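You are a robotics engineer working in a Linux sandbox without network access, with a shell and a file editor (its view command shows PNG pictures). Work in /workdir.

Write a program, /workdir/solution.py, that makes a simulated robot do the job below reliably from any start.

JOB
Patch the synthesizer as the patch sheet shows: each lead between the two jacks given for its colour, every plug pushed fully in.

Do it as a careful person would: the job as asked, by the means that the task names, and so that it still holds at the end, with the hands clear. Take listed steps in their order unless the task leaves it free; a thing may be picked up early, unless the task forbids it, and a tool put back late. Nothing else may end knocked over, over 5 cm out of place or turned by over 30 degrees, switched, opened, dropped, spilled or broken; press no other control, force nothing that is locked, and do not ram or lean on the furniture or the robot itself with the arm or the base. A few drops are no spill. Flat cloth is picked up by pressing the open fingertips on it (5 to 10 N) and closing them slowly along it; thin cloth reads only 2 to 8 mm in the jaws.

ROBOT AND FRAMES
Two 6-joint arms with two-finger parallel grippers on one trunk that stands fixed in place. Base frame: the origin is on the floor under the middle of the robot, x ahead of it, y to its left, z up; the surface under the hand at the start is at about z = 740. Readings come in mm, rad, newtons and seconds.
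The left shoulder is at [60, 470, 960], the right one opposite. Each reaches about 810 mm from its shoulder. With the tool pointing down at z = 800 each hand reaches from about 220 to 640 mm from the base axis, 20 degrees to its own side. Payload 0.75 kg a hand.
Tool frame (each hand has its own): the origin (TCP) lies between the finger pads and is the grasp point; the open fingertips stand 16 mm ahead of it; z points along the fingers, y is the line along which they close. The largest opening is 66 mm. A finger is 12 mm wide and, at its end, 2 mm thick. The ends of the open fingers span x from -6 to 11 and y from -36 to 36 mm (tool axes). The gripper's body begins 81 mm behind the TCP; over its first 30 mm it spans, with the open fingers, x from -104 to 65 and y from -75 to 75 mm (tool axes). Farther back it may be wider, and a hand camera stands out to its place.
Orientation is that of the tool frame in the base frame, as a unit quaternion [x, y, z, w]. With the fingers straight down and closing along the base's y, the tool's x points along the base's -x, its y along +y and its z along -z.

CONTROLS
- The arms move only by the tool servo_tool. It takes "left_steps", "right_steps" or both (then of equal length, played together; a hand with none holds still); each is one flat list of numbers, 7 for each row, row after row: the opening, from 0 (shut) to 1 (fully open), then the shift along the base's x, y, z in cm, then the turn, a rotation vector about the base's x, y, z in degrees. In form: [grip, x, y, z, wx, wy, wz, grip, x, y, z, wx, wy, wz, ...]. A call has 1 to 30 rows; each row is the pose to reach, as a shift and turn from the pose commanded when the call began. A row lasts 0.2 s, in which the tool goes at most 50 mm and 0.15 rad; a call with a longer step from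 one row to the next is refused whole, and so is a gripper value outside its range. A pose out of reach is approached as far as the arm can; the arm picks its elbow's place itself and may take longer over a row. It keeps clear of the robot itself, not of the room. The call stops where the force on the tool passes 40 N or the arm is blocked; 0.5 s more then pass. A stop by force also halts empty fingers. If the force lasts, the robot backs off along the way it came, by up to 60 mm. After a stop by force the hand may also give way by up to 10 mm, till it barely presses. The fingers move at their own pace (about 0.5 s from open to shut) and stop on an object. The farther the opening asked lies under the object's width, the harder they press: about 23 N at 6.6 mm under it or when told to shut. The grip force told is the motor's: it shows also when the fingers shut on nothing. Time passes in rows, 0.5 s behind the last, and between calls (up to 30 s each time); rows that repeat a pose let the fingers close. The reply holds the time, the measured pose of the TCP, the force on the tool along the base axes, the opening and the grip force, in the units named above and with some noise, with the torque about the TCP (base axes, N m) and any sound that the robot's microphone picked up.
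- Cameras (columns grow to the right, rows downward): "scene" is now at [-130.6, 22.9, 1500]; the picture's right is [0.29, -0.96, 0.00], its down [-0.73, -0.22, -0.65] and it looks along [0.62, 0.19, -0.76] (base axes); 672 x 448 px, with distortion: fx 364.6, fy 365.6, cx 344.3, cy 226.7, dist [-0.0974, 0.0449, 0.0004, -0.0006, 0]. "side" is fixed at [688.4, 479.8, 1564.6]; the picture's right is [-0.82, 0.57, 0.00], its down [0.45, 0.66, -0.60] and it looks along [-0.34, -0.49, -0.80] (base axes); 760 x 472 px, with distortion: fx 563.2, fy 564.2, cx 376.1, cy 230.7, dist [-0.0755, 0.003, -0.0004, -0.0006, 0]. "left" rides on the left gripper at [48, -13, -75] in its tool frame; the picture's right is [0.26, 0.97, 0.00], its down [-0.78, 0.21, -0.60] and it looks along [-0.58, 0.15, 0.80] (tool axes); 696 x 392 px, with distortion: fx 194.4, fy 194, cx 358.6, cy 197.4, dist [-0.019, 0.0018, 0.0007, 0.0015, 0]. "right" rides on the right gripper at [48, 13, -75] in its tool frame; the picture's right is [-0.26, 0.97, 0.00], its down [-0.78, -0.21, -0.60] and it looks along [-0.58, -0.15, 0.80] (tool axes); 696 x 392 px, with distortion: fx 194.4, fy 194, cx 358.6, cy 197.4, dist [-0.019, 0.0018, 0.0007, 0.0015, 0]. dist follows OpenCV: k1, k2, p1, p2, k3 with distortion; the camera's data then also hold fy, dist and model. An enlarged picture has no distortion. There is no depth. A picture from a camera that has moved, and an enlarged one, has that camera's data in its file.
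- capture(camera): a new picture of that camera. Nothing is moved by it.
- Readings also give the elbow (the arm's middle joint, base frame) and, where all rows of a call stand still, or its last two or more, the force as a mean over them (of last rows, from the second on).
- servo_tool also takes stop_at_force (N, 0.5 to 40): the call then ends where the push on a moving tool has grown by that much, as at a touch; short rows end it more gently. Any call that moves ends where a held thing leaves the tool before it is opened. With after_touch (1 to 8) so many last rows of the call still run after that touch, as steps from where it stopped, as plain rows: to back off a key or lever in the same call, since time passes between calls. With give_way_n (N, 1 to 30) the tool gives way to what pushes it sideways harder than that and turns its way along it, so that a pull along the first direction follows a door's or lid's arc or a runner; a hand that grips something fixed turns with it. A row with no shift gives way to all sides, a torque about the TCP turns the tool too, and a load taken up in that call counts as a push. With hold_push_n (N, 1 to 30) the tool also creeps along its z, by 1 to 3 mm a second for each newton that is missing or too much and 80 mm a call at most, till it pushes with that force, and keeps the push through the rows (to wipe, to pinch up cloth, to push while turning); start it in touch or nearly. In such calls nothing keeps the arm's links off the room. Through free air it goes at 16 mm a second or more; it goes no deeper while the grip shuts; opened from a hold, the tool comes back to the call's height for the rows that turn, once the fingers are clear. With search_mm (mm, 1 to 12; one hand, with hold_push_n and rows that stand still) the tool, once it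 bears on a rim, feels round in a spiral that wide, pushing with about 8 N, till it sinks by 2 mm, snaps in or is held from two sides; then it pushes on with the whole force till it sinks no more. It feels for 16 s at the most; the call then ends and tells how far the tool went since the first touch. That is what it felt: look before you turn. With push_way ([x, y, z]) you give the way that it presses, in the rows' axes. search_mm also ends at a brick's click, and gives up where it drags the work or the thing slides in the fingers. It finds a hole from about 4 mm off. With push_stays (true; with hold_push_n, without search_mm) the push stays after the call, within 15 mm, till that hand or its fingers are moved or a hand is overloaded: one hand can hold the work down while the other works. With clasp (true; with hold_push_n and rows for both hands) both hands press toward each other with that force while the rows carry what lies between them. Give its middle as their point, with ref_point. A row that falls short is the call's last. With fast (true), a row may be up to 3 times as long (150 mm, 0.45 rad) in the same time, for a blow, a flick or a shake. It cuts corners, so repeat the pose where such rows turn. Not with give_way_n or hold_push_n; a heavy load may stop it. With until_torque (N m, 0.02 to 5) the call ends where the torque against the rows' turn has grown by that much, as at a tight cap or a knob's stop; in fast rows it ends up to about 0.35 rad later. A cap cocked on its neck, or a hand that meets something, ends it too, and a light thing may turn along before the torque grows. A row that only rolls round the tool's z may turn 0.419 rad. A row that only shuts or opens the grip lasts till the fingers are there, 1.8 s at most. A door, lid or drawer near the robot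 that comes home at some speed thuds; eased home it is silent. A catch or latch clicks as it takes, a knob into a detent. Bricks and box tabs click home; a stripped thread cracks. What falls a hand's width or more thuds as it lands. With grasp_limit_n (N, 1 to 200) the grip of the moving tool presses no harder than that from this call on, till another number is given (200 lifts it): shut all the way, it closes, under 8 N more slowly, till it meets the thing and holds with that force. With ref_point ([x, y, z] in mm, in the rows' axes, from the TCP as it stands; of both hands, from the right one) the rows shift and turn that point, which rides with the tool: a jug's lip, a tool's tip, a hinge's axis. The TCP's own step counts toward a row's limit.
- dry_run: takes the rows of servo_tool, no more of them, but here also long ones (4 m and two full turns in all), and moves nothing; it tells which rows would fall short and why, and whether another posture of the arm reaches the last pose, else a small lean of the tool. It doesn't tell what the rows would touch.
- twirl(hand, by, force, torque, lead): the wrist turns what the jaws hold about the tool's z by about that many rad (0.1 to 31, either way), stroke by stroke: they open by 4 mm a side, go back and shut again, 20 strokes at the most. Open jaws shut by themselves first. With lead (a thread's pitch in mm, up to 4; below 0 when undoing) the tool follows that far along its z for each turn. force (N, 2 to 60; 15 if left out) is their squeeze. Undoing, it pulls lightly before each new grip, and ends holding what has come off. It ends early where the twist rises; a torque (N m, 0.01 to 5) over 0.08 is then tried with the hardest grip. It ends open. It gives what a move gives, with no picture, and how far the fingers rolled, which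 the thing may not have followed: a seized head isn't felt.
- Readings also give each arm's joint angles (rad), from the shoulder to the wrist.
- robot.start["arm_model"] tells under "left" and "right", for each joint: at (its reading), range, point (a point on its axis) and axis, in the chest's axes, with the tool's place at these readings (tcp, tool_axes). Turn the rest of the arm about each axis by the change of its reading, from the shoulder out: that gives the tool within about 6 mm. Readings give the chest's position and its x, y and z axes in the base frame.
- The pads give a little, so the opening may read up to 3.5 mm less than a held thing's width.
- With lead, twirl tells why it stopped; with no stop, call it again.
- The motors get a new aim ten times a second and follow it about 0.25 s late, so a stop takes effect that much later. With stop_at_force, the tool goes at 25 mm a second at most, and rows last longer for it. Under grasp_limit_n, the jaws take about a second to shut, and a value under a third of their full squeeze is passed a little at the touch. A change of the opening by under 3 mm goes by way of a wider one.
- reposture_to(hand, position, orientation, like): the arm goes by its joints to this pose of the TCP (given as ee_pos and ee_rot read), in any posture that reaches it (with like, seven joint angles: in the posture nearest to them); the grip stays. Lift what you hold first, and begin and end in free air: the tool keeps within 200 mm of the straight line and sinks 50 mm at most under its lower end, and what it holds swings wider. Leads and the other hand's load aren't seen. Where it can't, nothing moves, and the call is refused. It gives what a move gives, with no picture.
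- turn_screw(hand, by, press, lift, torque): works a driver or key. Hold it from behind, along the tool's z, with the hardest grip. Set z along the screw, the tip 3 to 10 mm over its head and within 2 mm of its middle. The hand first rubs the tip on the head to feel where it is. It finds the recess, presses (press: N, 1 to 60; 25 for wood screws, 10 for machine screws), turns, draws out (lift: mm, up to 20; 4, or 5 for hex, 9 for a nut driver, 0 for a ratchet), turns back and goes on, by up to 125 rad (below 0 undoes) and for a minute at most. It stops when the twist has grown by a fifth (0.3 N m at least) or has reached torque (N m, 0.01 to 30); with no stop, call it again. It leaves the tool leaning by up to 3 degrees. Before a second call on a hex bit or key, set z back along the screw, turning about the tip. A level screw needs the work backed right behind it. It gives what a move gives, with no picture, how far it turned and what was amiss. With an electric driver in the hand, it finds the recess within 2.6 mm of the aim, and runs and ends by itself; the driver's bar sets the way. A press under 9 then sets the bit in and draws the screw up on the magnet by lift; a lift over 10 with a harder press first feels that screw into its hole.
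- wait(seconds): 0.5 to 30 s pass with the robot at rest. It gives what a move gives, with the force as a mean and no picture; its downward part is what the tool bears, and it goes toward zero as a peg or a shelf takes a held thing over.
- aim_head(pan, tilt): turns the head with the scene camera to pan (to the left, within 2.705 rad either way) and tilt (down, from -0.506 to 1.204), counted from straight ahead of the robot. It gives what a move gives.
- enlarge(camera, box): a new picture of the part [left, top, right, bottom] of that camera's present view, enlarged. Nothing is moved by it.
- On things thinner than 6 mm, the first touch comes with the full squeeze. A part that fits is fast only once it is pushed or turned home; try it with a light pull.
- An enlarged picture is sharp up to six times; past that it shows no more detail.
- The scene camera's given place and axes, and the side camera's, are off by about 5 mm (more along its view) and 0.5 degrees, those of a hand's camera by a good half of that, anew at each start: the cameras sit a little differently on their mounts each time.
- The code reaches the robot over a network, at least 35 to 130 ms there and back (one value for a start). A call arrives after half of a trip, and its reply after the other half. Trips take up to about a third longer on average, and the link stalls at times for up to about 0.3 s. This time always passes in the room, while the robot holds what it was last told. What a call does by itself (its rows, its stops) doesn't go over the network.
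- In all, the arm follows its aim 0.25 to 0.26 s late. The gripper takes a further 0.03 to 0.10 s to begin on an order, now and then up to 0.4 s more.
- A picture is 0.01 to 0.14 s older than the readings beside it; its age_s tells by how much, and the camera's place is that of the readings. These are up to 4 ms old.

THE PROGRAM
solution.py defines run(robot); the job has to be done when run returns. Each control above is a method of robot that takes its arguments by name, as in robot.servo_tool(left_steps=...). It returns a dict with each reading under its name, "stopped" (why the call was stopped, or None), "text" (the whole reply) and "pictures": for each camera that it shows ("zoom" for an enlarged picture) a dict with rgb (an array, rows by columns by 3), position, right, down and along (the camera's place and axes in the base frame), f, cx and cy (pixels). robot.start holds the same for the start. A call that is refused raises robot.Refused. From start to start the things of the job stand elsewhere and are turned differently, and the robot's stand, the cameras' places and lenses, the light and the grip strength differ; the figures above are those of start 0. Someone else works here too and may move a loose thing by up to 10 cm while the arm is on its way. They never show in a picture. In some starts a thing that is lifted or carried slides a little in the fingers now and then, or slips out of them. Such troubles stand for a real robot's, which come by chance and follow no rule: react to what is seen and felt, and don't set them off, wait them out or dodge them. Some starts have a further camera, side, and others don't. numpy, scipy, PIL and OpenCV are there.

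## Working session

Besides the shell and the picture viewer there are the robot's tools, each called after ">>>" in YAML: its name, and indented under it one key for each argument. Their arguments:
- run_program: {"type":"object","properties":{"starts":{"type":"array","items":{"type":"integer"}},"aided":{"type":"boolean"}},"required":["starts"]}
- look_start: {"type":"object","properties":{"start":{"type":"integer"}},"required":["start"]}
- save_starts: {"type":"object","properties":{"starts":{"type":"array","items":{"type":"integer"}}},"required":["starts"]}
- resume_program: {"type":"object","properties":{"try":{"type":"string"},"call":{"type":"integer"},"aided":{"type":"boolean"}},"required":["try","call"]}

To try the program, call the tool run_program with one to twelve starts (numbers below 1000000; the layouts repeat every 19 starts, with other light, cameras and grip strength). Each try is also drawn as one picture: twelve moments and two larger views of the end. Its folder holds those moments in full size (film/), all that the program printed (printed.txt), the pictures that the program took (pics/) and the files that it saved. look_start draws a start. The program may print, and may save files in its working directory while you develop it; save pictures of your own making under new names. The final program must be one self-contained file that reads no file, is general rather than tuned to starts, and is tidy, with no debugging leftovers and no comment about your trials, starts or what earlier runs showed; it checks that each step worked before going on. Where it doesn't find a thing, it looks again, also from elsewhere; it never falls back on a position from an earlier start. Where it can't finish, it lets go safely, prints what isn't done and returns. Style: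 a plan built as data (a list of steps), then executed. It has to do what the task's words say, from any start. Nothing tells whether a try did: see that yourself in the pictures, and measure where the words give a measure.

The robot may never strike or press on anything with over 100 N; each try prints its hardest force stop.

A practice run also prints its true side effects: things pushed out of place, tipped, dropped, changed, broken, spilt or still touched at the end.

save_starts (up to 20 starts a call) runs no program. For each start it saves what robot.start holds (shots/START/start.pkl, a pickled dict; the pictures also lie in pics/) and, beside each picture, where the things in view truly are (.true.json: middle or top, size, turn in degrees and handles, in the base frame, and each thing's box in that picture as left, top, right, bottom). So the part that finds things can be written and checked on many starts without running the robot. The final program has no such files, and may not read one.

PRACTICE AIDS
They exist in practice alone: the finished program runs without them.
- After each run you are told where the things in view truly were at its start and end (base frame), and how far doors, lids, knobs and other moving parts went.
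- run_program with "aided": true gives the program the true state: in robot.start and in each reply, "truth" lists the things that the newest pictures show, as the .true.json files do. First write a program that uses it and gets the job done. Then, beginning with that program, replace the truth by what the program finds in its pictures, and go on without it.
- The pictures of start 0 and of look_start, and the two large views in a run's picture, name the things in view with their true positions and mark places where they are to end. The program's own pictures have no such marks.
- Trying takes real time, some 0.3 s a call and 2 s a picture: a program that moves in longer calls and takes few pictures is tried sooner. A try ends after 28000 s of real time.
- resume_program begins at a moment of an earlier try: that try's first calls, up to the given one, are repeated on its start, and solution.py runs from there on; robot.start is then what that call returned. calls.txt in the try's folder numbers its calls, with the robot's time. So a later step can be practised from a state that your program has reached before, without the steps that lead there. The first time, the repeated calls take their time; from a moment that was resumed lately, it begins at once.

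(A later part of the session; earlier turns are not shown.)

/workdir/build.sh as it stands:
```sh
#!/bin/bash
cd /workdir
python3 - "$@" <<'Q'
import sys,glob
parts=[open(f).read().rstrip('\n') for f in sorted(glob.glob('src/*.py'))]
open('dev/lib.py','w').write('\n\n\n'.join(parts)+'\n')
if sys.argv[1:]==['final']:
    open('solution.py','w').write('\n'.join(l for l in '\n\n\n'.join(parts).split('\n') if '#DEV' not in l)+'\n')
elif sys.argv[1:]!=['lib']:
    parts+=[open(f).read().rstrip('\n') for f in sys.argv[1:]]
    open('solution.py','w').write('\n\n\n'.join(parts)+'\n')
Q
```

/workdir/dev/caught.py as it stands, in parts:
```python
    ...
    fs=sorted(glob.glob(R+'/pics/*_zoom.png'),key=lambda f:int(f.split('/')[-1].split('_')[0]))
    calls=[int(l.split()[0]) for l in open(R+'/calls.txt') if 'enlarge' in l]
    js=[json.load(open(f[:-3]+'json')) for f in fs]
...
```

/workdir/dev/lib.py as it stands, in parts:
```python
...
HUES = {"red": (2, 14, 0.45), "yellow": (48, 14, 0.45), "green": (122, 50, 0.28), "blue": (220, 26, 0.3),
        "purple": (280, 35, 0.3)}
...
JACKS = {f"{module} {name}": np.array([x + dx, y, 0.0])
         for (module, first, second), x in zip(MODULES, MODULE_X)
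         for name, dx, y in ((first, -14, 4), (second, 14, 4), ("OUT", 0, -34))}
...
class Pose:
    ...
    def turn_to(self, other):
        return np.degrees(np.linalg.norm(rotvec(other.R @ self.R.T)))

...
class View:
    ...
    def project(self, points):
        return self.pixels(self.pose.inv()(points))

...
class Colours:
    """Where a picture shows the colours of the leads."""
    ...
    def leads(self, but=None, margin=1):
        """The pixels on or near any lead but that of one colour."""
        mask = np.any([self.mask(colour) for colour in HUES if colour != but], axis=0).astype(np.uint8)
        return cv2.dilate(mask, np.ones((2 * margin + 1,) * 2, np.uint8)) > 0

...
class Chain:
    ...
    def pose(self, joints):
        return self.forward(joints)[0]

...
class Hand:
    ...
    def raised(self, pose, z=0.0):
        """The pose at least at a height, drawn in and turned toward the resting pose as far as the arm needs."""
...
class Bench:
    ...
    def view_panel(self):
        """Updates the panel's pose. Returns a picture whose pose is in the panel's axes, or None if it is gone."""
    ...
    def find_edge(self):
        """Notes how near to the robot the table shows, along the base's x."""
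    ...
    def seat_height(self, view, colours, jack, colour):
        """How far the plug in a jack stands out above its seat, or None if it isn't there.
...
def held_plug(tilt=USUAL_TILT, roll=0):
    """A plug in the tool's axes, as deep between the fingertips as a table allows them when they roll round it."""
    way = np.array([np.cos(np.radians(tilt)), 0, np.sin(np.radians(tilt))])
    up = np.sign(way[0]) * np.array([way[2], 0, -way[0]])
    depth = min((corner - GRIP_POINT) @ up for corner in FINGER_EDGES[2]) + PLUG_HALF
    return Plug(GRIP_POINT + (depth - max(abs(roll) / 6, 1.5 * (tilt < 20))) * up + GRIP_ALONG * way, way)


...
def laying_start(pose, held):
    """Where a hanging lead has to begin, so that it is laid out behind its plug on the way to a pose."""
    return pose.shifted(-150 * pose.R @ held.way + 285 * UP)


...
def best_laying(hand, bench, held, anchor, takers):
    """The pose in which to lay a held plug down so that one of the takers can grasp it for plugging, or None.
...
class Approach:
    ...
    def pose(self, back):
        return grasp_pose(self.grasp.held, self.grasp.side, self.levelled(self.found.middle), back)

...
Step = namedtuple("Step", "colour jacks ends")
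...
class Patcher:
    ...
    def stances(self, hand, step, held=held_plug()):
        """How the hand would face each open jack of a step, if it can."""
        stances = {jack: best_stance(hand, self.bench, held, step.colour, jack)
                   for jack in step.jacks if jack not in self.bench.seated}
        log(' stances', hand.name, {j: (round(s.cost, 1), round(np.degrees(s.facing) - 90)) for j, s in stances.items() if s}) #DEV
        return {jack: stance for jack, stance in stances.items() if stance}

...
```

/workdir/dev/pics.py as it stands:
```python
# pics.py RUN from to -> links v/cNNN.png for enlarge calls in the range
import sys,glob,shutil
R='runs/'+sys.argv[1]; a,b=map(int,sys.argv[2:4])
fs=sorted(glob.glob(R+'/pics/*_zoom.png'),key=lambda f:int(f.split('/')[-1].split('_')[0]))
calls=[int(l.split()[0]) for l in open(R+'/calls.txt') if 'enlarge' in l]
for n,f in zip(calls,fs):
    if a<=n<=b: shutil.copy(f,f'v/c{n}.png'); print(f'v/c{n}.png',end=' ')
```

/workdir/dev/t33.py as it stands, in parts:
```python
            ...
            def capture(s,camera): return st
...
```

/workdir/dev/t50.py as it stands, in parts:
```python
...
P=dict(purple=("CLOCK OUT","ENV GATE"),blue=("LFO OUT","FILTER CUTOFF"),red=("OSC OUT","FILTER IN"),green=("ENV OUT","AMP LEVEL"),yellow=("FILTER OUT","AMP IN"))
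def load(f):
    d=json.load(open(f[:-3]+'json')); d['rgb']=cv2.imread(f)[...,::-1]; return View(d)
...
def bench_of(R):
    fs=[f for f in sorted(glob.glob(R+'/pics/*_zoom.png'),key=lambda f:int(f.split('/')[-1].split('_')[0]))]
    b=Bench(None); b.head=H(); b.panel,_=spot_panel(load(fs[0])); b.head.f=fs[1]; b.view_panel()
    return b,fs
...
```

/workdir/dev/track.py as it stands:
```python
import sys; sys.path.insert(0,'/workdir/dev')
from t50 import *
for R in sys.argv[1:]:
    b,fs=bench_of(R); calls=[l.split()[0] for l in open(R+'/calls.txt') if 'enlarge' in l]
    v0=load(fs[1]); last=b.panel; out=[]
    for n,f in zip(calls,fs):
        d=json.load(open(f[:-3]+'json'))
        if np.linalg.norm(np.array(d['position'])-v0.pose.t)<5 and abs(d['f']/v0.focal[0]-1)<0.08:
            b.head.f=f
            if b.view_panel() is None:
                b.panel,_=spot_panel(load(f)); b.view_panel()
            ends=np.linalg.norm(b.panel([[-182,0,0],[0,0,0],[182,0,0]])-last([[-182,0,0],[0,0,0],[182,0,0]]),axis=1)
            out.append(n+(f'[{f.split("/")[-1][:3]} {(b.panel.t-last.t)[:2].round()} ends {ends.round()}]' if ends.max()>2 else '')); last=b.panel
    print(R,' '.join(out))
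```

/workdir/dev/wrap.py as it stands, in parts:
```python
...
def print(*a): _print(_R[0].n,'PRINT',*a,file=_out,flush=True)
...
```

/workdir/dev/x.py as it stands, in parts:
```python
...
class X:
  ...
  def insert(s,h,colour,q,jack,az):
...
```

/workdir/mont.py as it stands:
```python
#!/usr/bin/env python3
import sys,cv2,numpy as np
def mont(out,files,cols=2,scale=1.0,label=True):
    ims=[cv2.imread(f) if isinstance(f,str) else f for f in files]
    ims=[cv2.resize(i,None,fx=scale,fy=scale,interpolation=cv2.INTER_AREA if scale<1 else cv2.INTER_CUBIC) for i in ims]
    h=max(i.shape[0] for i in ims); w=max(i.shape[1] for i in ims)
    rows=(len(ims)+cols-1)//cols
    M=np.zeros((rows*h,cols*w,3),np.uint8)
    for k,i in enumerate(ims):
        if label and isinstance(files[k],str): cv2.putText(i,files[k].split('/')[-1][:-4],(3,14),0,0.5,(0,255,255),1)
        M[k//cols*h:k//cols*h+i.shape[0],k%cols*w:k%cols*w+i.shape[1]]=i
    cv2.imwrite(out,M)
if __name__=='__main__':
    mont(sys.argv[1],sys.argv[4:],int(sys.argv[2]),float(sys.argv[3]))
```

View /workdir/v/a.png

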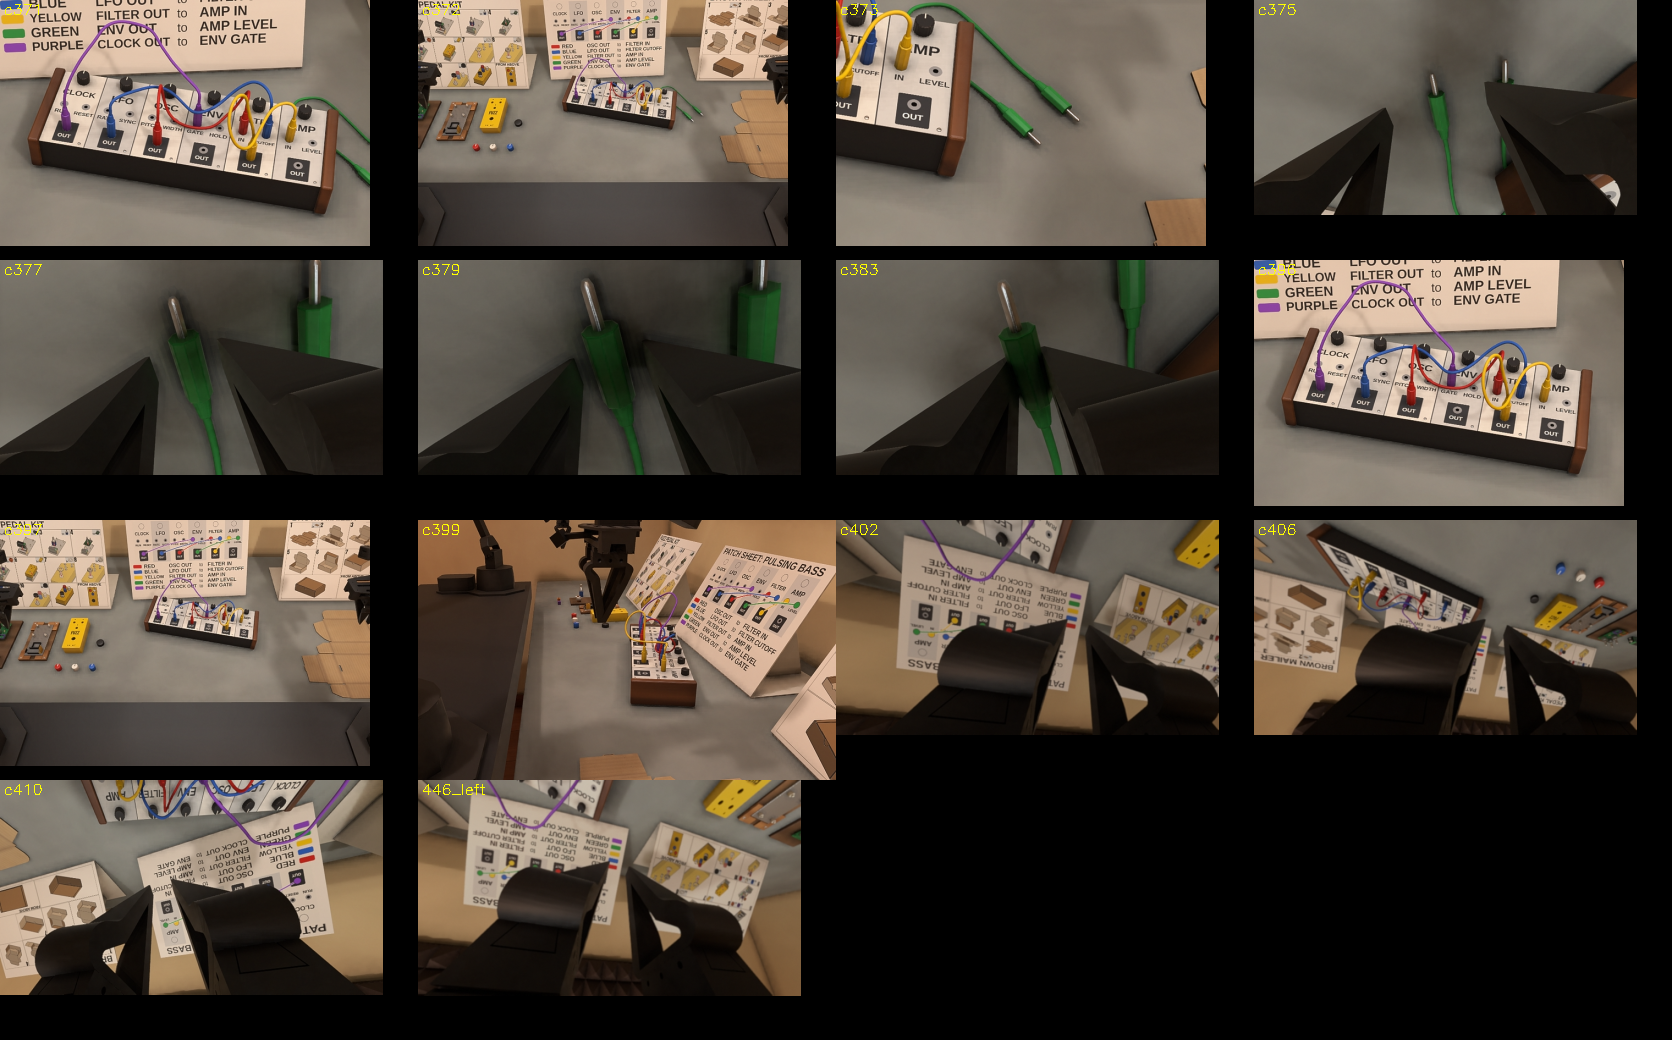

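```bash
cd /workdir && cat > dev/peek3.py <<'E'
import numpy as np
def run(robot):
    s=robot.start
    print('START', s.get('stopped'), s['right_ee_pos'],s['right_ee_rot'],s['right_force'],s['right_grip_width'],s.get('heard'))
    for cam in ('scene','side','right'):
        try: r=robot.capture(camera=cam)
        except robot.Refused: continue
        for t in r.get('truth') or []:
            if t['name'].startswith('green p'): print(cam,t['name'],t['centre'])
E
cp dev/peek3.py solution.py
```

```text
(no output)
```

>>> resume_program:
  try: "065_start327"
  call: 385
  aided: true

```text
start 327: the program ran to its end; ended at 574 s after 3 calls; force stops 0; side effects: sy green a is still touched; picture: runs/066_start327/film.png
truly, at the start (base frame, mm): red patch lead middle [351.0, 23.0, 742.0]; red plug middle [325.0, 113.0, 745.0], turned 3.0 degrees; red plug middle [369.0, 115.0, 745.0], turned 3.0 degrees; blue patch lead middle [264.0, 129.0, 742.0]; blue plug middle [286.0, 221.0, 745.0], turned -27.0 degrees; blue plug middle [325.0, 201.0, 745.0], turned -27.0 degrees; yellow patch lead middle [389.0, -173.0, 742.0]; yellow plug middle [355.0, -261.0, 745.0], turned 146.0 degrees; yellow plug middle [319.0, -236.0, 745.0], turned 146.0 degrees; green patch lead middle [539.0, -247.0, 742.0]; green plug middle [474.0, -316.0, 745.0], turned 123.0 degrees; green plug middle [450.0, -279.0, 745.0], turned 123.0 degrees; purple patch lead middle [217.0, -181.0, 742.0]; purple plug middle [258.0, -265.0, 745.0], turned -167.0 degrees; purple plug middle [215.0, -275.0, 745.0], turned -167.0 degrees; amp knob middle [512.0, -200.0, 799.0], turned to 135.0 degrees (shut 0.0, open 270.0)
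truly, at the end (base frame, mm): red patch lead middle [499.0, -67.0, 823.0]; red plug middle [486.0, -123.0, 803.0], turned 89.0 degrees; red plug middle [470.0, -19.0, 803.0], turned 76.0 degrees; blue patch lead middle [501.0, -62.0, 837.0]; blue plug middle [480.0, -150.0, 803.0], turned 102.0 degrees; blue plug middle [482.0, 36.0, 803.0], turned 70.0 degrees; yellow patch lead middle [444.0, -126.0, 858.0]; yellow plug middle [446.0, -128.0, 803.0], turned 172.0 degrees; yellow plug middle [475.0, -177.0, 803.0], turned 90.0 degrees; green patch lead middle [421.0, -265.0, 948.0]; green plug middle [399.0, -283.0, 1074.0], turned 144.0 degrees; green plug middle [424.0, -273.0, 789.0], turned -89.0 degrees; purple patch lead middle [527.0, 15.0, 873.0]; purple plug middle [498.0, -68.0, 803.0], turned 72.0 degrees; purple plug middle [494.0, 91.0, 803.0], turned 94.0 degrees; red knob middle [330.0, 390.0, 748.0], turned -90.0 degrees
truly, parts that move: amp knob turns from 0 (shut) to 270 (open) degrees: 135 at the start, 135 to 135 on the way, 135 at the end; lfo knob turns from 0 (shut) to 270 (open) degrees: 135 at the start, 135 to 135 on the way, 135 at the end; filter knob turns from 0 (shut) to 270 (open) degrees: 135 at the start, 135 to 135 on the way, 135 at the end; brown mailer left inner wall turns from 90 (shut) to 0 (open) degrees: 0 at the start, 0 to 0 on the way, 0 at the end; envelope knob turns from 0 (shut) to 270 (open) degrees: 135 at the start, 135 to 135 on the way, 135 at the end; clock knob turns from 0 (shut) to 270 (open) degrees: 135 at the start, 135 to 135 on the way, 135 at the end; brown mailer left wall top turns from 90 (shut) to 0 (open) degrees: -0 at the start, -0 to -0 on the way, -0 at the end; brown mailer left front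 ear turns from 90 (shut) to 0 (open) degrees: -0 at the start, -0 to -0 on the way, -0 at the end
START None [400.4, -274.4, 1086.2] [-0.46, 0.886, 0.055, 0.029] [-3.3, -2.5, -3.3] 9.4 None
scene green patch lead [420.0, -274.0, 950.0]
scene green plug [399.0, -283.0, 1074.0]
scene green plug [420.0, -297.0, 792.0]
side green patch lead [421.0, -267.0, 948.0]
side green plug [399.0, -283.0, 1074.0]
side green plug [423.0, -279.0, 789.0]
right green patch lead [421.0, -265.0, 948.0]
right green plug [399.0, -283.0, 1074.0]
right green plug [423.0, -274.0, 789.0]
```

>>> resume_program:
  try: "065_start327"
  call: 388
  aided: true

```text
start 327: the program ran to its end; ended at 584 s after 3 calls; force stops 0; side effects: sy green a is still touched; picture: runs/067_start327/film.png
truly, at the start (base frame, mm): red patch lead middle [351.0, 23.0, 742.0]; red plug middle [325.0, 113.0, 745.0], turned 3.0 degrees; red plug middle [369.0, 115.0, 745.0], turned 3.0 degrees; blue patch lead middle [264.0, 129.0, 742.0]; blue plug middle [286.0, 221.0, 745.0], turned -27.0 degrees; blue plug middle [325.0, 201.0, 745.0], turned -27.0 degrees; yellow patch lead middle [389.0, -173.0, 742.0]; yellow plug middle [355.0, -261.0, 745.0], turned 146.0 degrees; yellow plug middle [319.0, -236.0, 745.0], turned 146.0 degrees; green patch lead middle [539.0, -247.0, 742.0]; green plug middle [474.0, -316.0, 745.0], turned 123.0 degrees; green plug middle [450.0, -279.0, 745.0], turned 123.0 degrees; purple patch lead middle [217.0, -181.0, 742.0]; purple plug middle [258.0, -265.0, 745.0], turned -167.0 degrees; purple plug middle [215.0, -275.0, 745.0], turned -167.0 degrees; amp knob middle [512.0, -200.0, 799.0], turned to 135.0 degrees (shut 0.0, open 270.0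)
truly, at the end (base frame, mm): red patch lead middle [499.0, -67.0, 823.0]; red plug middle [486.0, -123.0, 803.0], turned 89.0 degrees; red plug middle [470.0, -19.0, 803.0], turned 76.0 degrees; blue patch lead middle [501.0, -62.0, 837.0]; blue plug middle [480.0, -150.0, 803.0], turned 102.0 degrees; blue plug middle [482.0, 36.0, 803.0], turned 70.0 degrees; yellow patch lead middle [444.0, -126.0, 858.0]; yellow plug middle [446.0, -128.0, 803.0], turned 172.0 degrees; yellow plug middle [475.0, -177.0, 803.0], turned 90.0 degrees; green patch lead middle [254.0, 76.0, 739.0]; green plug middle [346.0, -15.0, 748.0], turned 180.0 degrees; purple patch lead middle [527.0, 15.0, 873.0]; purple plug middle [498.0, -68.0, 803.0], turned 72.0 degrees; purple plug middle [494.0, 91.0, 803.0], turned 94.0 degrees; synthesizer middle [497.0, -53.0, 767.0], turned -102.0 degrees; oscillator knob middle [548.0, -36.0, 799.0], turned to 135.0 degrees (shut 0.0, open 270.0)
truly, parts that move: amp knob turns from 0 (shut) to 270 (open) degrees: 135 at the start, 135 to 135 on the way, 135 at the end; oscillator knob turns from 0 (shut) to 270 (open) degrees: 135 at the start, 135 to 135 on the way, 135 at the end
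START None [345.0, -8.6, 757.3] [-0.622, 0.782, 0.044, 0.003] [1.4, 1.7, 4.0] 17.5 None
scene green patch lead [254.0, 76.0, 739.0]
scene green plug [346.0, -15.0, 748.0]
scene green plug [187.0, 65.0, 659.0]
side green patch lead [254.0, 76.0, 739.0]
side green plug [346.0, -15.0, 748.0]
side green plug [187.0, 65.0, 659.0]
right green patch lead [254.0, 76.0, 739.0]
right green plug [346.0, -15.0, 748.0]
```

```bash
cd /workdir && cp src_061/solution_final.txt solution.py && python3 mont.py v/a.png 3 0.8 runs/066*/pics/*.png runs/067*/pics/*.png
```

```text
(no output)
```

View /workdir/v/a.png

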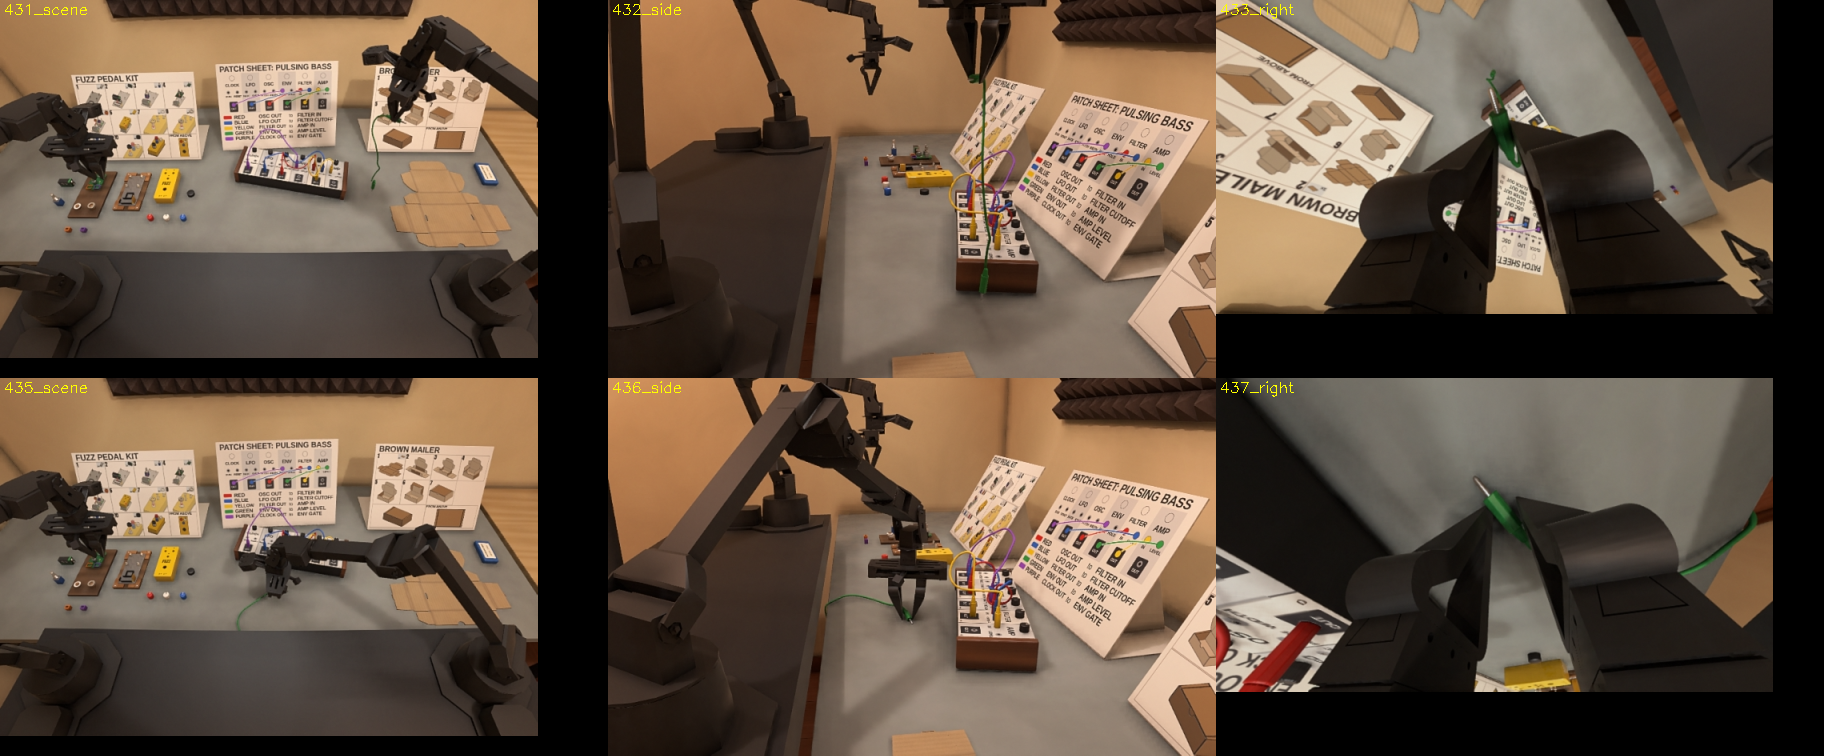

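```bash
cd /workdir && ls shots | tr '\n' ' '; cat dev/resume2.py; cat dev/t50.py | head -40
```

```text
0 1 10 102 11 113 118 12 13 137 14 15 152 16 17 18 19 2 20 21 213 216 22 220 221 23 24 25 26 27 28 29 3 30 31 32 33 34 35 36 37 38 39 4 45 5 6 7 8 9 # usage: python3 dev/resume2.py 034_start152 NSEATED BODYFILE [cap]  (for runs of the final build)
import sys,pickle,base64,zlib,subprocess,os
sys.path.insert(0,'dev')
from t50 import *
R='runs/'+sys.argv[1]; b,fs=bench_of(R); cap=int(sys.argv[4]) if len(sys.argv)>4 else 620
s=pickle.load(open(f"shots/{R.split('start')[1]}/start.pkl",'rb'))
for k,p in s['pictures'].items(): p['rgb']=cv2.imencode('.jpg',p['rgb'],[1,96])[1].tobytes()
st=dict(start=s,picture=b.picture.astype(np.float16),seated=sys.argv[2].split(','))
blob=base64.b85encode(zlib.compress(pickle.dumps(st))).decode()
open('dev/state_blob.py','w').write(f'''import base64,zlib
CAP={cap}
_ST=pickle.loads(zlib.decompress(base64.b85decode("""{blob}""")))
for _p in _ST['start']['pictures'].values(): _p['rgb']=cv2.imdecode(np.frombuffer(_p['rgb'],np.uint8),1)
def _run(robot):
    global snap
    now=robot.wait(seconds=0.5); robot.start=_ST['start']; p=Patcher(robot); b=p.bench
    patch={{'red':('OSC OUT','FILTER IN'),'blue':('LFO OUT','FILTER CUTOFF'),'yellow':('FILTER OUT','AMP IN'),'green':('ENV OUT','AMP LEVEL'),'purple':('ENV GATE','CLOCK OUT')}}
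    for h in p.hands:
        h.take(now); h.aim,h.grip=h.joints+h.chain.friction(h.joints)[0],RELEASE_OPENING
    b.picture=_ST['picture'].astype(np.float32); b.head=Eye(robot,'scene'); b.panel=Pose(np.array({b.panel.R.tolist()}),{b.panel.t.tolist()})
    b.view_panel() or b.find_panel()
    b.seated={{j:c for c in patch for j in patch[c] if j in _ST['seated'] or c in _ST['seated']}}
    plan=make_plan(patch)
    def snap(): b.head.look(b.panel([0,-80,0]),420)
'''+''.join('    '+l for l in open(sys.argv[3])))
subprocess.run(['./build.sh','dev/wrap.py','dev/state_blob.py'])
import sys,glob,json
sys.path.insert(0,'/workdir/dev')
import lib
from lib import *
lib.log=lambda *a:None
P=dict(purple=("CLOCK OUT","ENV GATE"),blue=("LFO OUT","FILTER CUTOFF"),red=("OSC OUT","FILTER IN"),green=("ENV OUT","AMP LEVEL"),yellow=("FILTER OUT","AMP IN"))
def load(f):
    d=json.load(open(f[:-3]+'json')); d['rgb']=cv2.imread(f)[...,::-1]; return View(d)
class H:
    def look(s,*a): return load(s.f)
def bench_of(R):
    fs=[f for f in sorted(glob.glob(R+'/pics/*_zoom.png'),key=lambda f:int(f.split('/')[-1].split('_')[0]))]
    b=Bench(None); b.head=H(); b.panel,_=spot_panel(load(fs[0])); b.head.f=fs[1]; b.view_panel()
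    return b,fs
if __name__=='__main__':
  for R in sys.argv[1:]:
    b,fs=bench_of(R); b.panel,_=spot_panel(load(fs[-1])); b.head.f=fs[-1]; v=b.view_panel()
    b.seated={j:c for c in P for j in P[c]}; c=Colours(v.rgb)
    print(R[-12:],' '.join('%5.2f'%b.seat_height(v,c,j,b.seated[j]) for j in b.seated))
```

>>> save_starts:
  starts: [327]

```text
shots/327: start.pkl, pics/000_scene.true.json, pics/000_right.true.json, pics/000_left.true.json, pics/000_side.true.json
```

```bash
cd /workdir && cat > dev/t70.py <<'E'
import sys,pickle,time
sys.path.insert(0,'dev')
from t50 import *
np.set_printoptions(precision=0,suppress=True)
class Rb: pass
def setup(R,start,wide_index):
    b,fs=bench_of(R); r=Rb(); r.start=pickle.load(open(f'shots/{start}/start.pkl','rb'))
    p=Patcher(r); p.bench=b
    b.head.f=fs[2]; b.find_edge()
    calls=[int(l.split()[0]) for l in open(R+'/calls.txt') if 'enlarge' in l]
    wide=load(fs[calls.index(wide_index)] if wide_index else fs[2]); C=Colours(wide.rgb)
    b.overview,b.leads=wide,{but:C.leads(but).astype(np.float32) for but in (None,*HUES)}
    return p,b
if __name__=='__main__':
    p,b=setup('runs/065_start327',327,372)
    b.seated={j:c for c in P for j in P[c] if c!='green'}
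    step=Step('green',P['green'],1); h=p.hands[1]
    takers=[t for t in p.hands if p.stances(t,step)]; print(b.edge,b.panel.t,[(t.name,list(p.stances(t,step))) for t in takers])
    for tilt in (35,25,15,5,-5):
        held=held_plug(tilt); t=time.time(); pose=best_laying(h,b,held,None,takers)
        if pose is None: print(tilt,None); continue
        s=laying_start(pose,held); rs=h.raised(s)
        print(tilt,pose.t,np.degrees(np.arctan2(*(pose.R@held.way)[1::-1])).round(),'start',s.t,'raised',rs.t,round(s.turn_to(rs)),round(time.time()-t,1))
E
python3 dev/t70.py
```

```text
Traceback (most recent call last):
  File "/workdir/dev/t70.py", line 15, in <module>
    p,b=setup('runs/065_start327',327,372)
        ~~~~~^^^^^^^^^^^^^^^^^^^^^^^^^^^^^
  File "/workdir/dev/t70.py", line 8, in setup
    p=Patcher(r); p.bench=b
  File "/workdir/dev/lib.py", line 1761, in __init__
    self.troubles = (Setback, robot.Refused, np.linalg.LinAlgError, cv2.error)
                              ^^^^^^^^^^^^^
AttributeError: 'Rb' object has no attribute 'Refused'
```

```bash
cd /workdir && sed -i 's/^class Rb: pass/class Rb: Refused=KeyError/' dev/t70.py && python3 dev/t70.py
```

```text
216.94322097210483 [487. -55. 792.] [('left', ['ENV OUT']), ('right', ['ENV OUT', 'AMP LEVEL'])]Traceback (most recent call last):
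  File "/workdir/dev/t70.py", line 20, in <module>
    held=held_plug(tilt); t=time.time(); pose=best_laying(h,b,held,None,takers)
                                              ~~~~~~~~~~~^^^^^^^^^^^^^^^^^^^^^^
  File "/workdir/dev/lib.py", line 1417, in best_laying
    place = best_place(bench, anchor, cost_of)
  File "/workdir/dev/lib.py", line 1383, in best_place
    log('  place cost', round(best[0], 1), best[1] and (best[1].middle, describe(best[1]))) #DEV
                                                                        ^^^^^^^^
NameError: name 'describe' is not defined
```

```bash
cd /workdir && sed -i 's/^class Rb: Refused=KeyError/lib.describe=lambda p:""\nclass Rb: Refused=KeyError/' dev/t70.py && python3 dev/t70.py
```

```text
216.94322097210483 [487. -55. 792.] [('left', ['ENV OUT']), ('right', ['ENV OUT', 'AMP LEVEL'])]
35 [367. 101. 757.] 78.0 start [ 336.  -46. 1042.] raised [ 336.  -46. 1042.] 0 0.6
25 [ 324. -101.  758.] -102.0 start [ 355.   46. 1043.] raised [ 272. -114. 1043.] 0 0.6
15 [334. -54. 760.] -102.0 start [ 366.   93. 1045.] raised [ 283.  -67. 1045.] 0 0.6
5 [333. -56. 761.] -102.0 start [ 365.   91. 1046.] raised [ 299.  -33. 1046.] 0 0.6
-5 [344.  -9. 761.] -102.0 start [ 375.  138. 1046.] raised [ 301.   -4. 1046.] 0 0.7
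```

```bash
cd /workdir && python3 dev/track.py runs/065_start326 runs/065_start328 runs/065_start330 | cut -c1-300; grep -n reposture runs/065_start326/calls.txt runs/065_start328/calls.txt
```

```text
runs/065_start326 8 29 69 107 160 198 243 281 321 358 382 396 436 474
runs/065_start328 8 29 69 118 158 200 240 258[294 [-2. -1.] ends [1. 2. 4.]] 276[313 [-1. -0.] ends [1. 1. 3.]] 296[334 [-2.  1.] ends [1. 3. 6.]] 314[353 [-2. -1.] ends [1. 2. 5.]] 332[372 [-2.  1.] ends [0. 2. 4.]] 367 404 545 584 608 648 690
runs/065_start330 8 29 72 127 180 218 242 288 312 364 404 462 489 532 581
runs/065_start326/calls.txt:2:2 4.8 s reposture_to
runs/065_start326/calls.txt:4:4 7.4 s reposture_to
runs/065_start326/calls.txt:395:395 605.4 s reposture_to
runs/065_start328/calls.txt:2:2 3.9 s reposture_to
runs/065_start328/calls.txt:4:4 6.6 s reposture_to
```

```bash
cd /workdir && python3 dev/pics.py 065_start326 382 397; for n in 382 386 390 396; do cp v/c$n.png v/s326_$n.png; done; sed -n 383,395p runs/065_start326/calls.txt | awk '{printf "%s:%s:%s ",$1,$2,substr($4,1,3)}'; echo; python3 dev/pics.py 065_start328 240 405; python3 mont.py v/a.png 4 0.55 v/s326_*.png v/c240.png v/c258.png v/c332.png v/c367.png
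```

```text
v/c382.png v/c383.png v/c384.png v/c386.png v/c396.png v/c397.png 383:579.5:enl 384:580.4:enl 385:589.3:ser 386:589.4:enl 387:591.1:ser 388:592.4:ser 389:593.4:ser 390:594.4:ser 391:595.4:ser 392:596.4:ser 393:597.7:ser 394:604.4:ser 395:605.4:rep 
v/c240.png v/c242.png v/c244.png v/c246.png v/c258.png v/c260.png v/c262.png v/c264.png v/c276.png v/c278.png v/c280.png v/c282.png v/c284.png v/c296.png v/c298.png v/c300.png v/c302.png v/c314.png v/c316.png v/c318.png v/c320.png v/c332.png v/c334.png v/c336.png v/c338.png v/c342.png v/c344.png v/c346.png v/c367.png v/c368.png v/c369.png v/c371.png v/c373.png v/c375.png v/c379.png v/c381.png v/c383.png v/c404.png v/c405.png cp: cannot stat 'v/c390.png': No such file or directory
```

View /workdir/v/a.png

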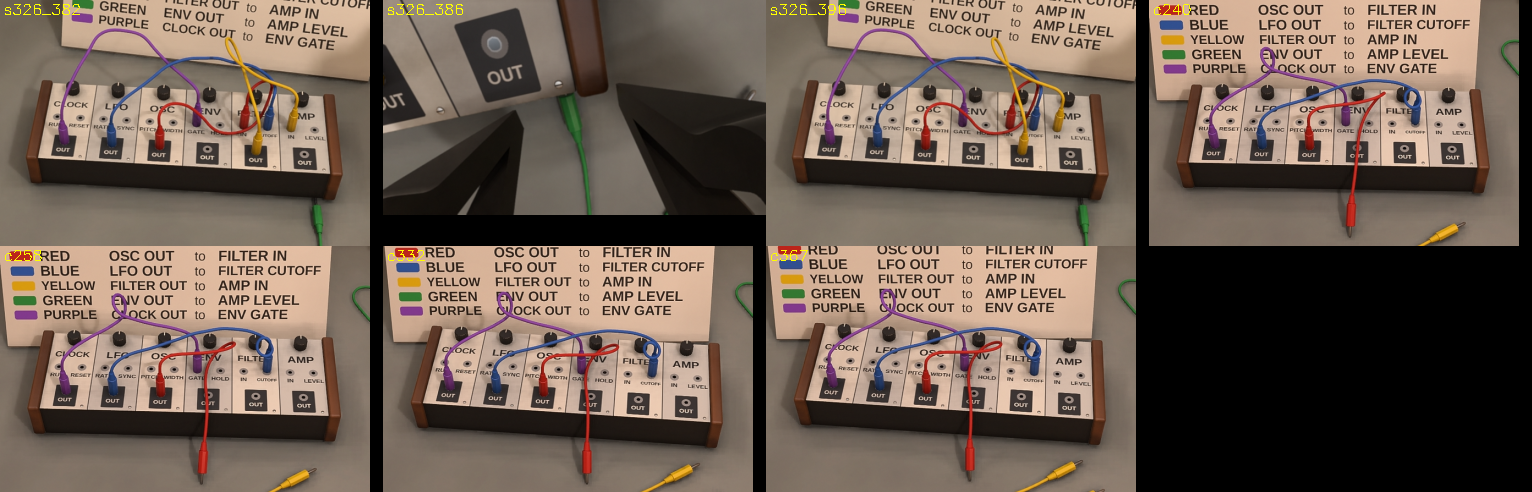

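```bash
cd /workdir && cat > /tmp/m.py <<'E'
import sys; sys.path.insert(0,'dev')
from t50 import *
R='runs/065_start328'
b,fs=bench_of(R); calls=[int(l.split()[0]) for l in open(R+'/calls.txt') if 'enlarge' in l]
tiles=[]
for n in (200,240,258,276,296,314,332,367,404):
    f=fs[calls.index(n)]; b.head.f=f; v=b.view_panel(); c=Colours(v.rgb)
    js={j:k for k in ('purple','blue','red') for j in P[k]}; b.seated=dict(js); del b.seated['FILTER IN']
    print(n,' '.join(f"{j}:{b.seat_height(v,c,j,k):.2f}" for j,k in b.seated.items()))
    if n in(240,258,332,367):
        u=v.project(JACKS['OSC OUT']+[0,0,15]).ravel().astype(int); im=cv2.imread(f)[u[1]-49:u[1]+49,u[0]-87:u[0]+87]
        cv2.imwrite(f'v/z{n}.png',cv2.resize(im,None,fx=4,fy=4,interpolation=cv2.INTER_CUBIC))
E
python3 /tmp/m.py; python3 mont.py v/a.png 4 0.55 v/z240.png v/z258.png v/z332.png v/z367.png v/c244.png v/c246.png v/c338.png v/c342.png; sed -n 218,240p runs/065_start328/calls.txt | awk '{printf "%s:%s:%s ",$1,$2,substr($4,1,3)}'
```

```text
218:320.5:ser 219:320.5:enl 220:321.9:ser 221:322.9:ser 222:323.8:ser 223:325.0:ser 224:325.9:ser 225:326.9:ser 226:327.8:ser 227:328.8:ser 228:330.9:ser 229:332.3:ser 230:333.2:ser 231:334.2:ser 232:336.3:ser 233:337.9:ser 234:338.8:ser 235:339.8:ser 236:340.7:ser 237:341.7:ser 238:342.6:ser 239:346.9:ser 240:347.0:enl Traceback (most recent call last):
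  File "/tmp/m.py", line 9, in <module>
    print(n,' '.join(f"{j}:{b.seat_height(v,c,j,k):.2f}" for j,k in b.seated.items()))
            ~~~~~~~~^^^^^^^^^^^^^^^^^^^^^^^^^^^^^^^^^^^^^^^^^^^^^^^^^^^^^^^^^^^^^^^^^
  File "/tmp/m.py", line 9, in <genexpr>
    print(n,' '.join(f"{j}:{b.seat_height(v,c,j,k):.2f}" for j,k in b.seated.items()))
                           ^^^^^^^^^^^^^^^^^^^^^^^^^^^^
TypeError: unsupported format string passed to NoneType.__format__
[ WARN:0@0.007] global loadsave.cpp:275 findDecoder imread_('v/z240.png'): can't open/read file: check file path/integrity
[ WARN:0@0.007] global loadsave.cpp:275 findDecoder imread_('v/z258.png'): can't open/read file: check file path/integrity
[ WARN:0@0.007] global loadsave.cpp:275 findDecoder imread_('v/z332.png'): can't open/read file: check file path/integrity
[ WARN:0@0.007] global loadsave.cpp:275 findDecoder imread_('v/z367.png'): can't open/read file: check file path/integrity
Traceback (most recent call last):
  File "/workdir/mont.py", line 14, in <module>
    mont(sys.argv[1],sys.argv[4:],int(sys.argv[2]),float(sys.argv[3]))
    ~~~~^^^^^^^^^^^^^^^^^^^^^^^^^^^^^^^^^^^^^^^^^^^^^^^^^^^^^^^^^^^^^^
  File "/workdir/mont.py", line 5, in mont
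    ims=[cv2.resize(i,None,fx=scale,fy=scale,interpolation=cv2.INTER_AREA if scale<1 else cv2.INTER_CUBIC) for i in ims]
         ~~~~~~~~~~^^^^^^^^^^^^^^^^^^^^^^^^^^^^^^^^^^^^^^^^^^^^^^^^^^^^^^^^^^^^^^^^^^^^^^^^^^^^^^^^^^^^^^^
cv2.error: OpenCV(4.12.0) /io/opencv/modules/imgproc/src/resize.cpp:4208: error: (-215:Assertion failed) !ssize.empty() in function 'resize'
```

View /workdir/v/a.png

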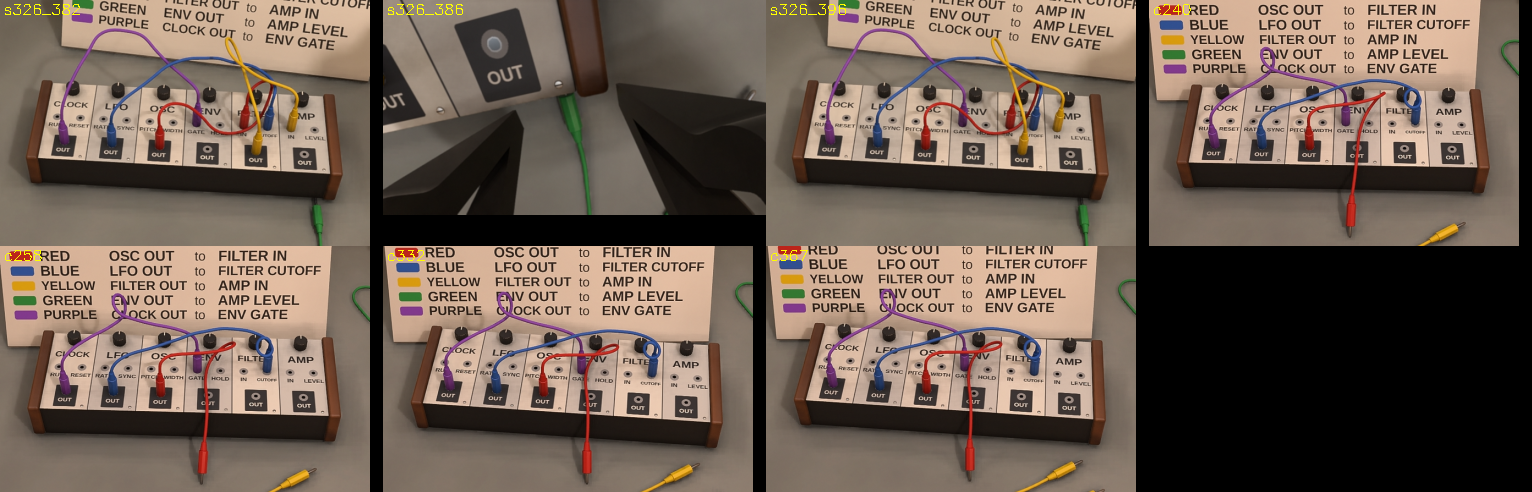

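```bash
cd /workdir && sed -i 's/{b.seat_height(v,c,j,k):.2f}/{b.seat_height(v,c,j,k) or -9:.2f}/; s/JACKS\[.OSC OUT.\]/JACKS["FILTER CUTOFF"]/' /tmp/m.py && python3 /tmp/m.py && python3 mont.py v/a.png 4 0.55 v/z240.png v/z258.png v/z332.png v/z367.png v/c244.png v/c246.png v/c338.png v/c342.png
```

```text
200 CLOCK OUT:0.19 ENV GATE:-0.63 LFO OUT:0.60 FILTER CUTOFF:-9.00 OSC OUT:-9.00
240 CLOCK OUT:0.20 ENV GATE:-0.59 LFO OUT:0.50 FILTER CUTOFF:4.11 OSC OUT:0.42
258 CLOCK OUT:0.07 ENV GATE:-0.42 LFO OUT:0.41 FILTER CUTOFF:3.45 OSC OUT:0.41
276 CLOCK OUT:0.09 ENV GATE:-0.44 LFO OUT:0.35 FILTER CUTOFF:3.42 OSC OUT:0.36
296 CLOCK OUT:0.20 ENV GATE:-0.45 LFO OUT:0.33 FILTER CUTOFF:2.37 OSC OUT:0.31
314 CLOCK OUT:0.35 ENV GATE:-0.55 LFO OUT:0.31 FILTER CUTOFF:2.59 OSC OUT:0.35
332 CLOCK OUT:0.24 ENV GATE:-0.65 LFO OUT:0.31 FILTER CUTOFF:2.60 OSC OUT:0.17
367 CLOCK OUT:0.33 ENV GATE:-0.56 LFO OUT:0.30 FILTER CUTOFF:-0.21 OSC OUT:0.11
404 CLOCK OUT:0.33 ENV GATE:-0.48 LFO OUT:0.39 FILTER CUTOFF:-0.20 OSC OUT:0.15
```

View /workdir/v/a.png

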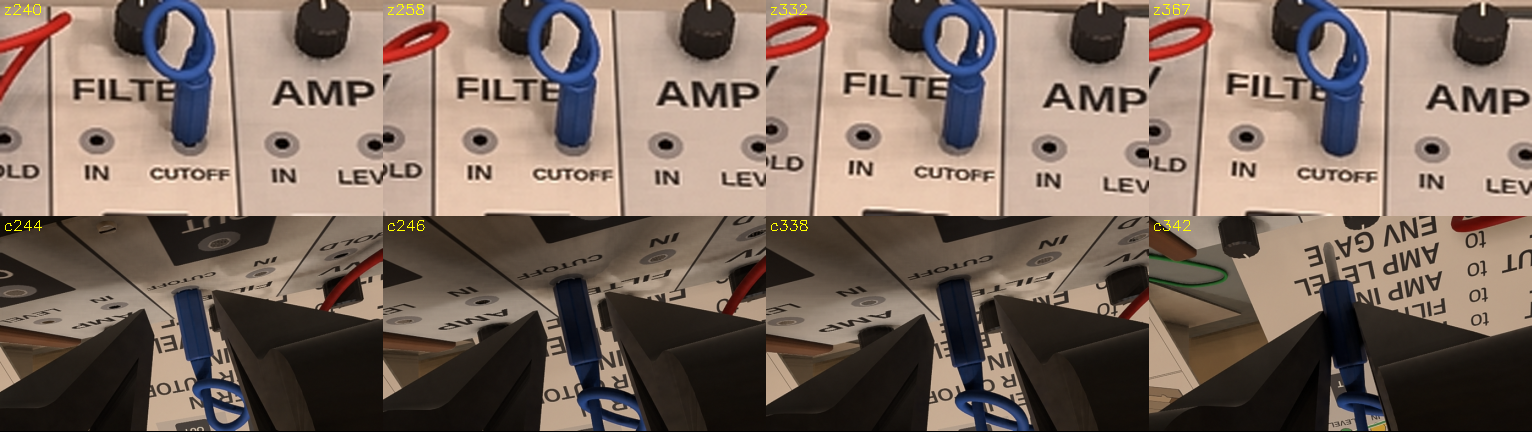

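```bash
cd /workdir && cat > /tmp/m.py <<'E'
import sys; sys.path.insert(0,'dev')
from t50 import *
R='runs/065_start328'
b,fs=bench_of(R); calls=[int(l.split()[0]) for l in open(R+'/calls.txt') if 'enlarge' in l]
np.set_printoptions(precision=1,suppress=True)
for n in (200,240):
    f=fs[calls.index(n)]; b.head.f=f; lib.log=lambda *a:None; v=b.view_panel(); c=Colours(v.rgb)
    b.seated={'FILTER CUTOFF':'blue'}; lib.log=print
    print(n,b.seat_height(v,c,'FILTER CUTOFF','blue'))
    u=v.project(JACKS['FILTER CUTOFF']+[0,0,15]).ravel().astype(int); im=cv2.imread(f)[u[1]-49:u[1]+49,u[0]-87:u[0]+87]
    cv2.imwrite(f'v/z{n}.png',cv2.resize(im,None,fx=4,fy=4,interpolation=cv2.INTER_CUBIC))
E
python3 /tmp/m.py; A=$(python3 dev/pics.py 065_start328 172 200); echo $A; python3 mont.py v/a.png 4 0.55 $(echo $A | tr ' ' '\n' | tail -3) v/z200.png;  sed -n 176,200p runs/065_start328/calls.txt | awk '{printf "%s:%s:%s ",$1,$2,substr($4,1,3)}'
```

```text
  seat FILTER CUTOFF [-0.7 -0.   4.3] 0.7
200 0.0
  seat FILTER CUTOFF [-0.7 -0.   4.1] 0.57
240 4.108453317481917
v/c174.png v/c176.png v/c178.png v/c200.png
176:250.0:enl 177:256.0:ser 178:256.1:enl 179:257.5:ser 180:258.4:ser 181:259.4:ser 182:260.3:ser 183:261.5:ser 184:262.4:ser 185:263.4:ser 186:264.5:ser 187:265.4:ser 188:268.0:ser 189:269.4:ser 190:270.3:ser 191:271.2:ser 192:274.2:ser 193:275.8:ser 194:276.7:ser 195:277.7:ser 196:278.6:ser 197:279.6:ser 198:280.5:ser 199:285.2:ser 200:285.3:enl 
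```

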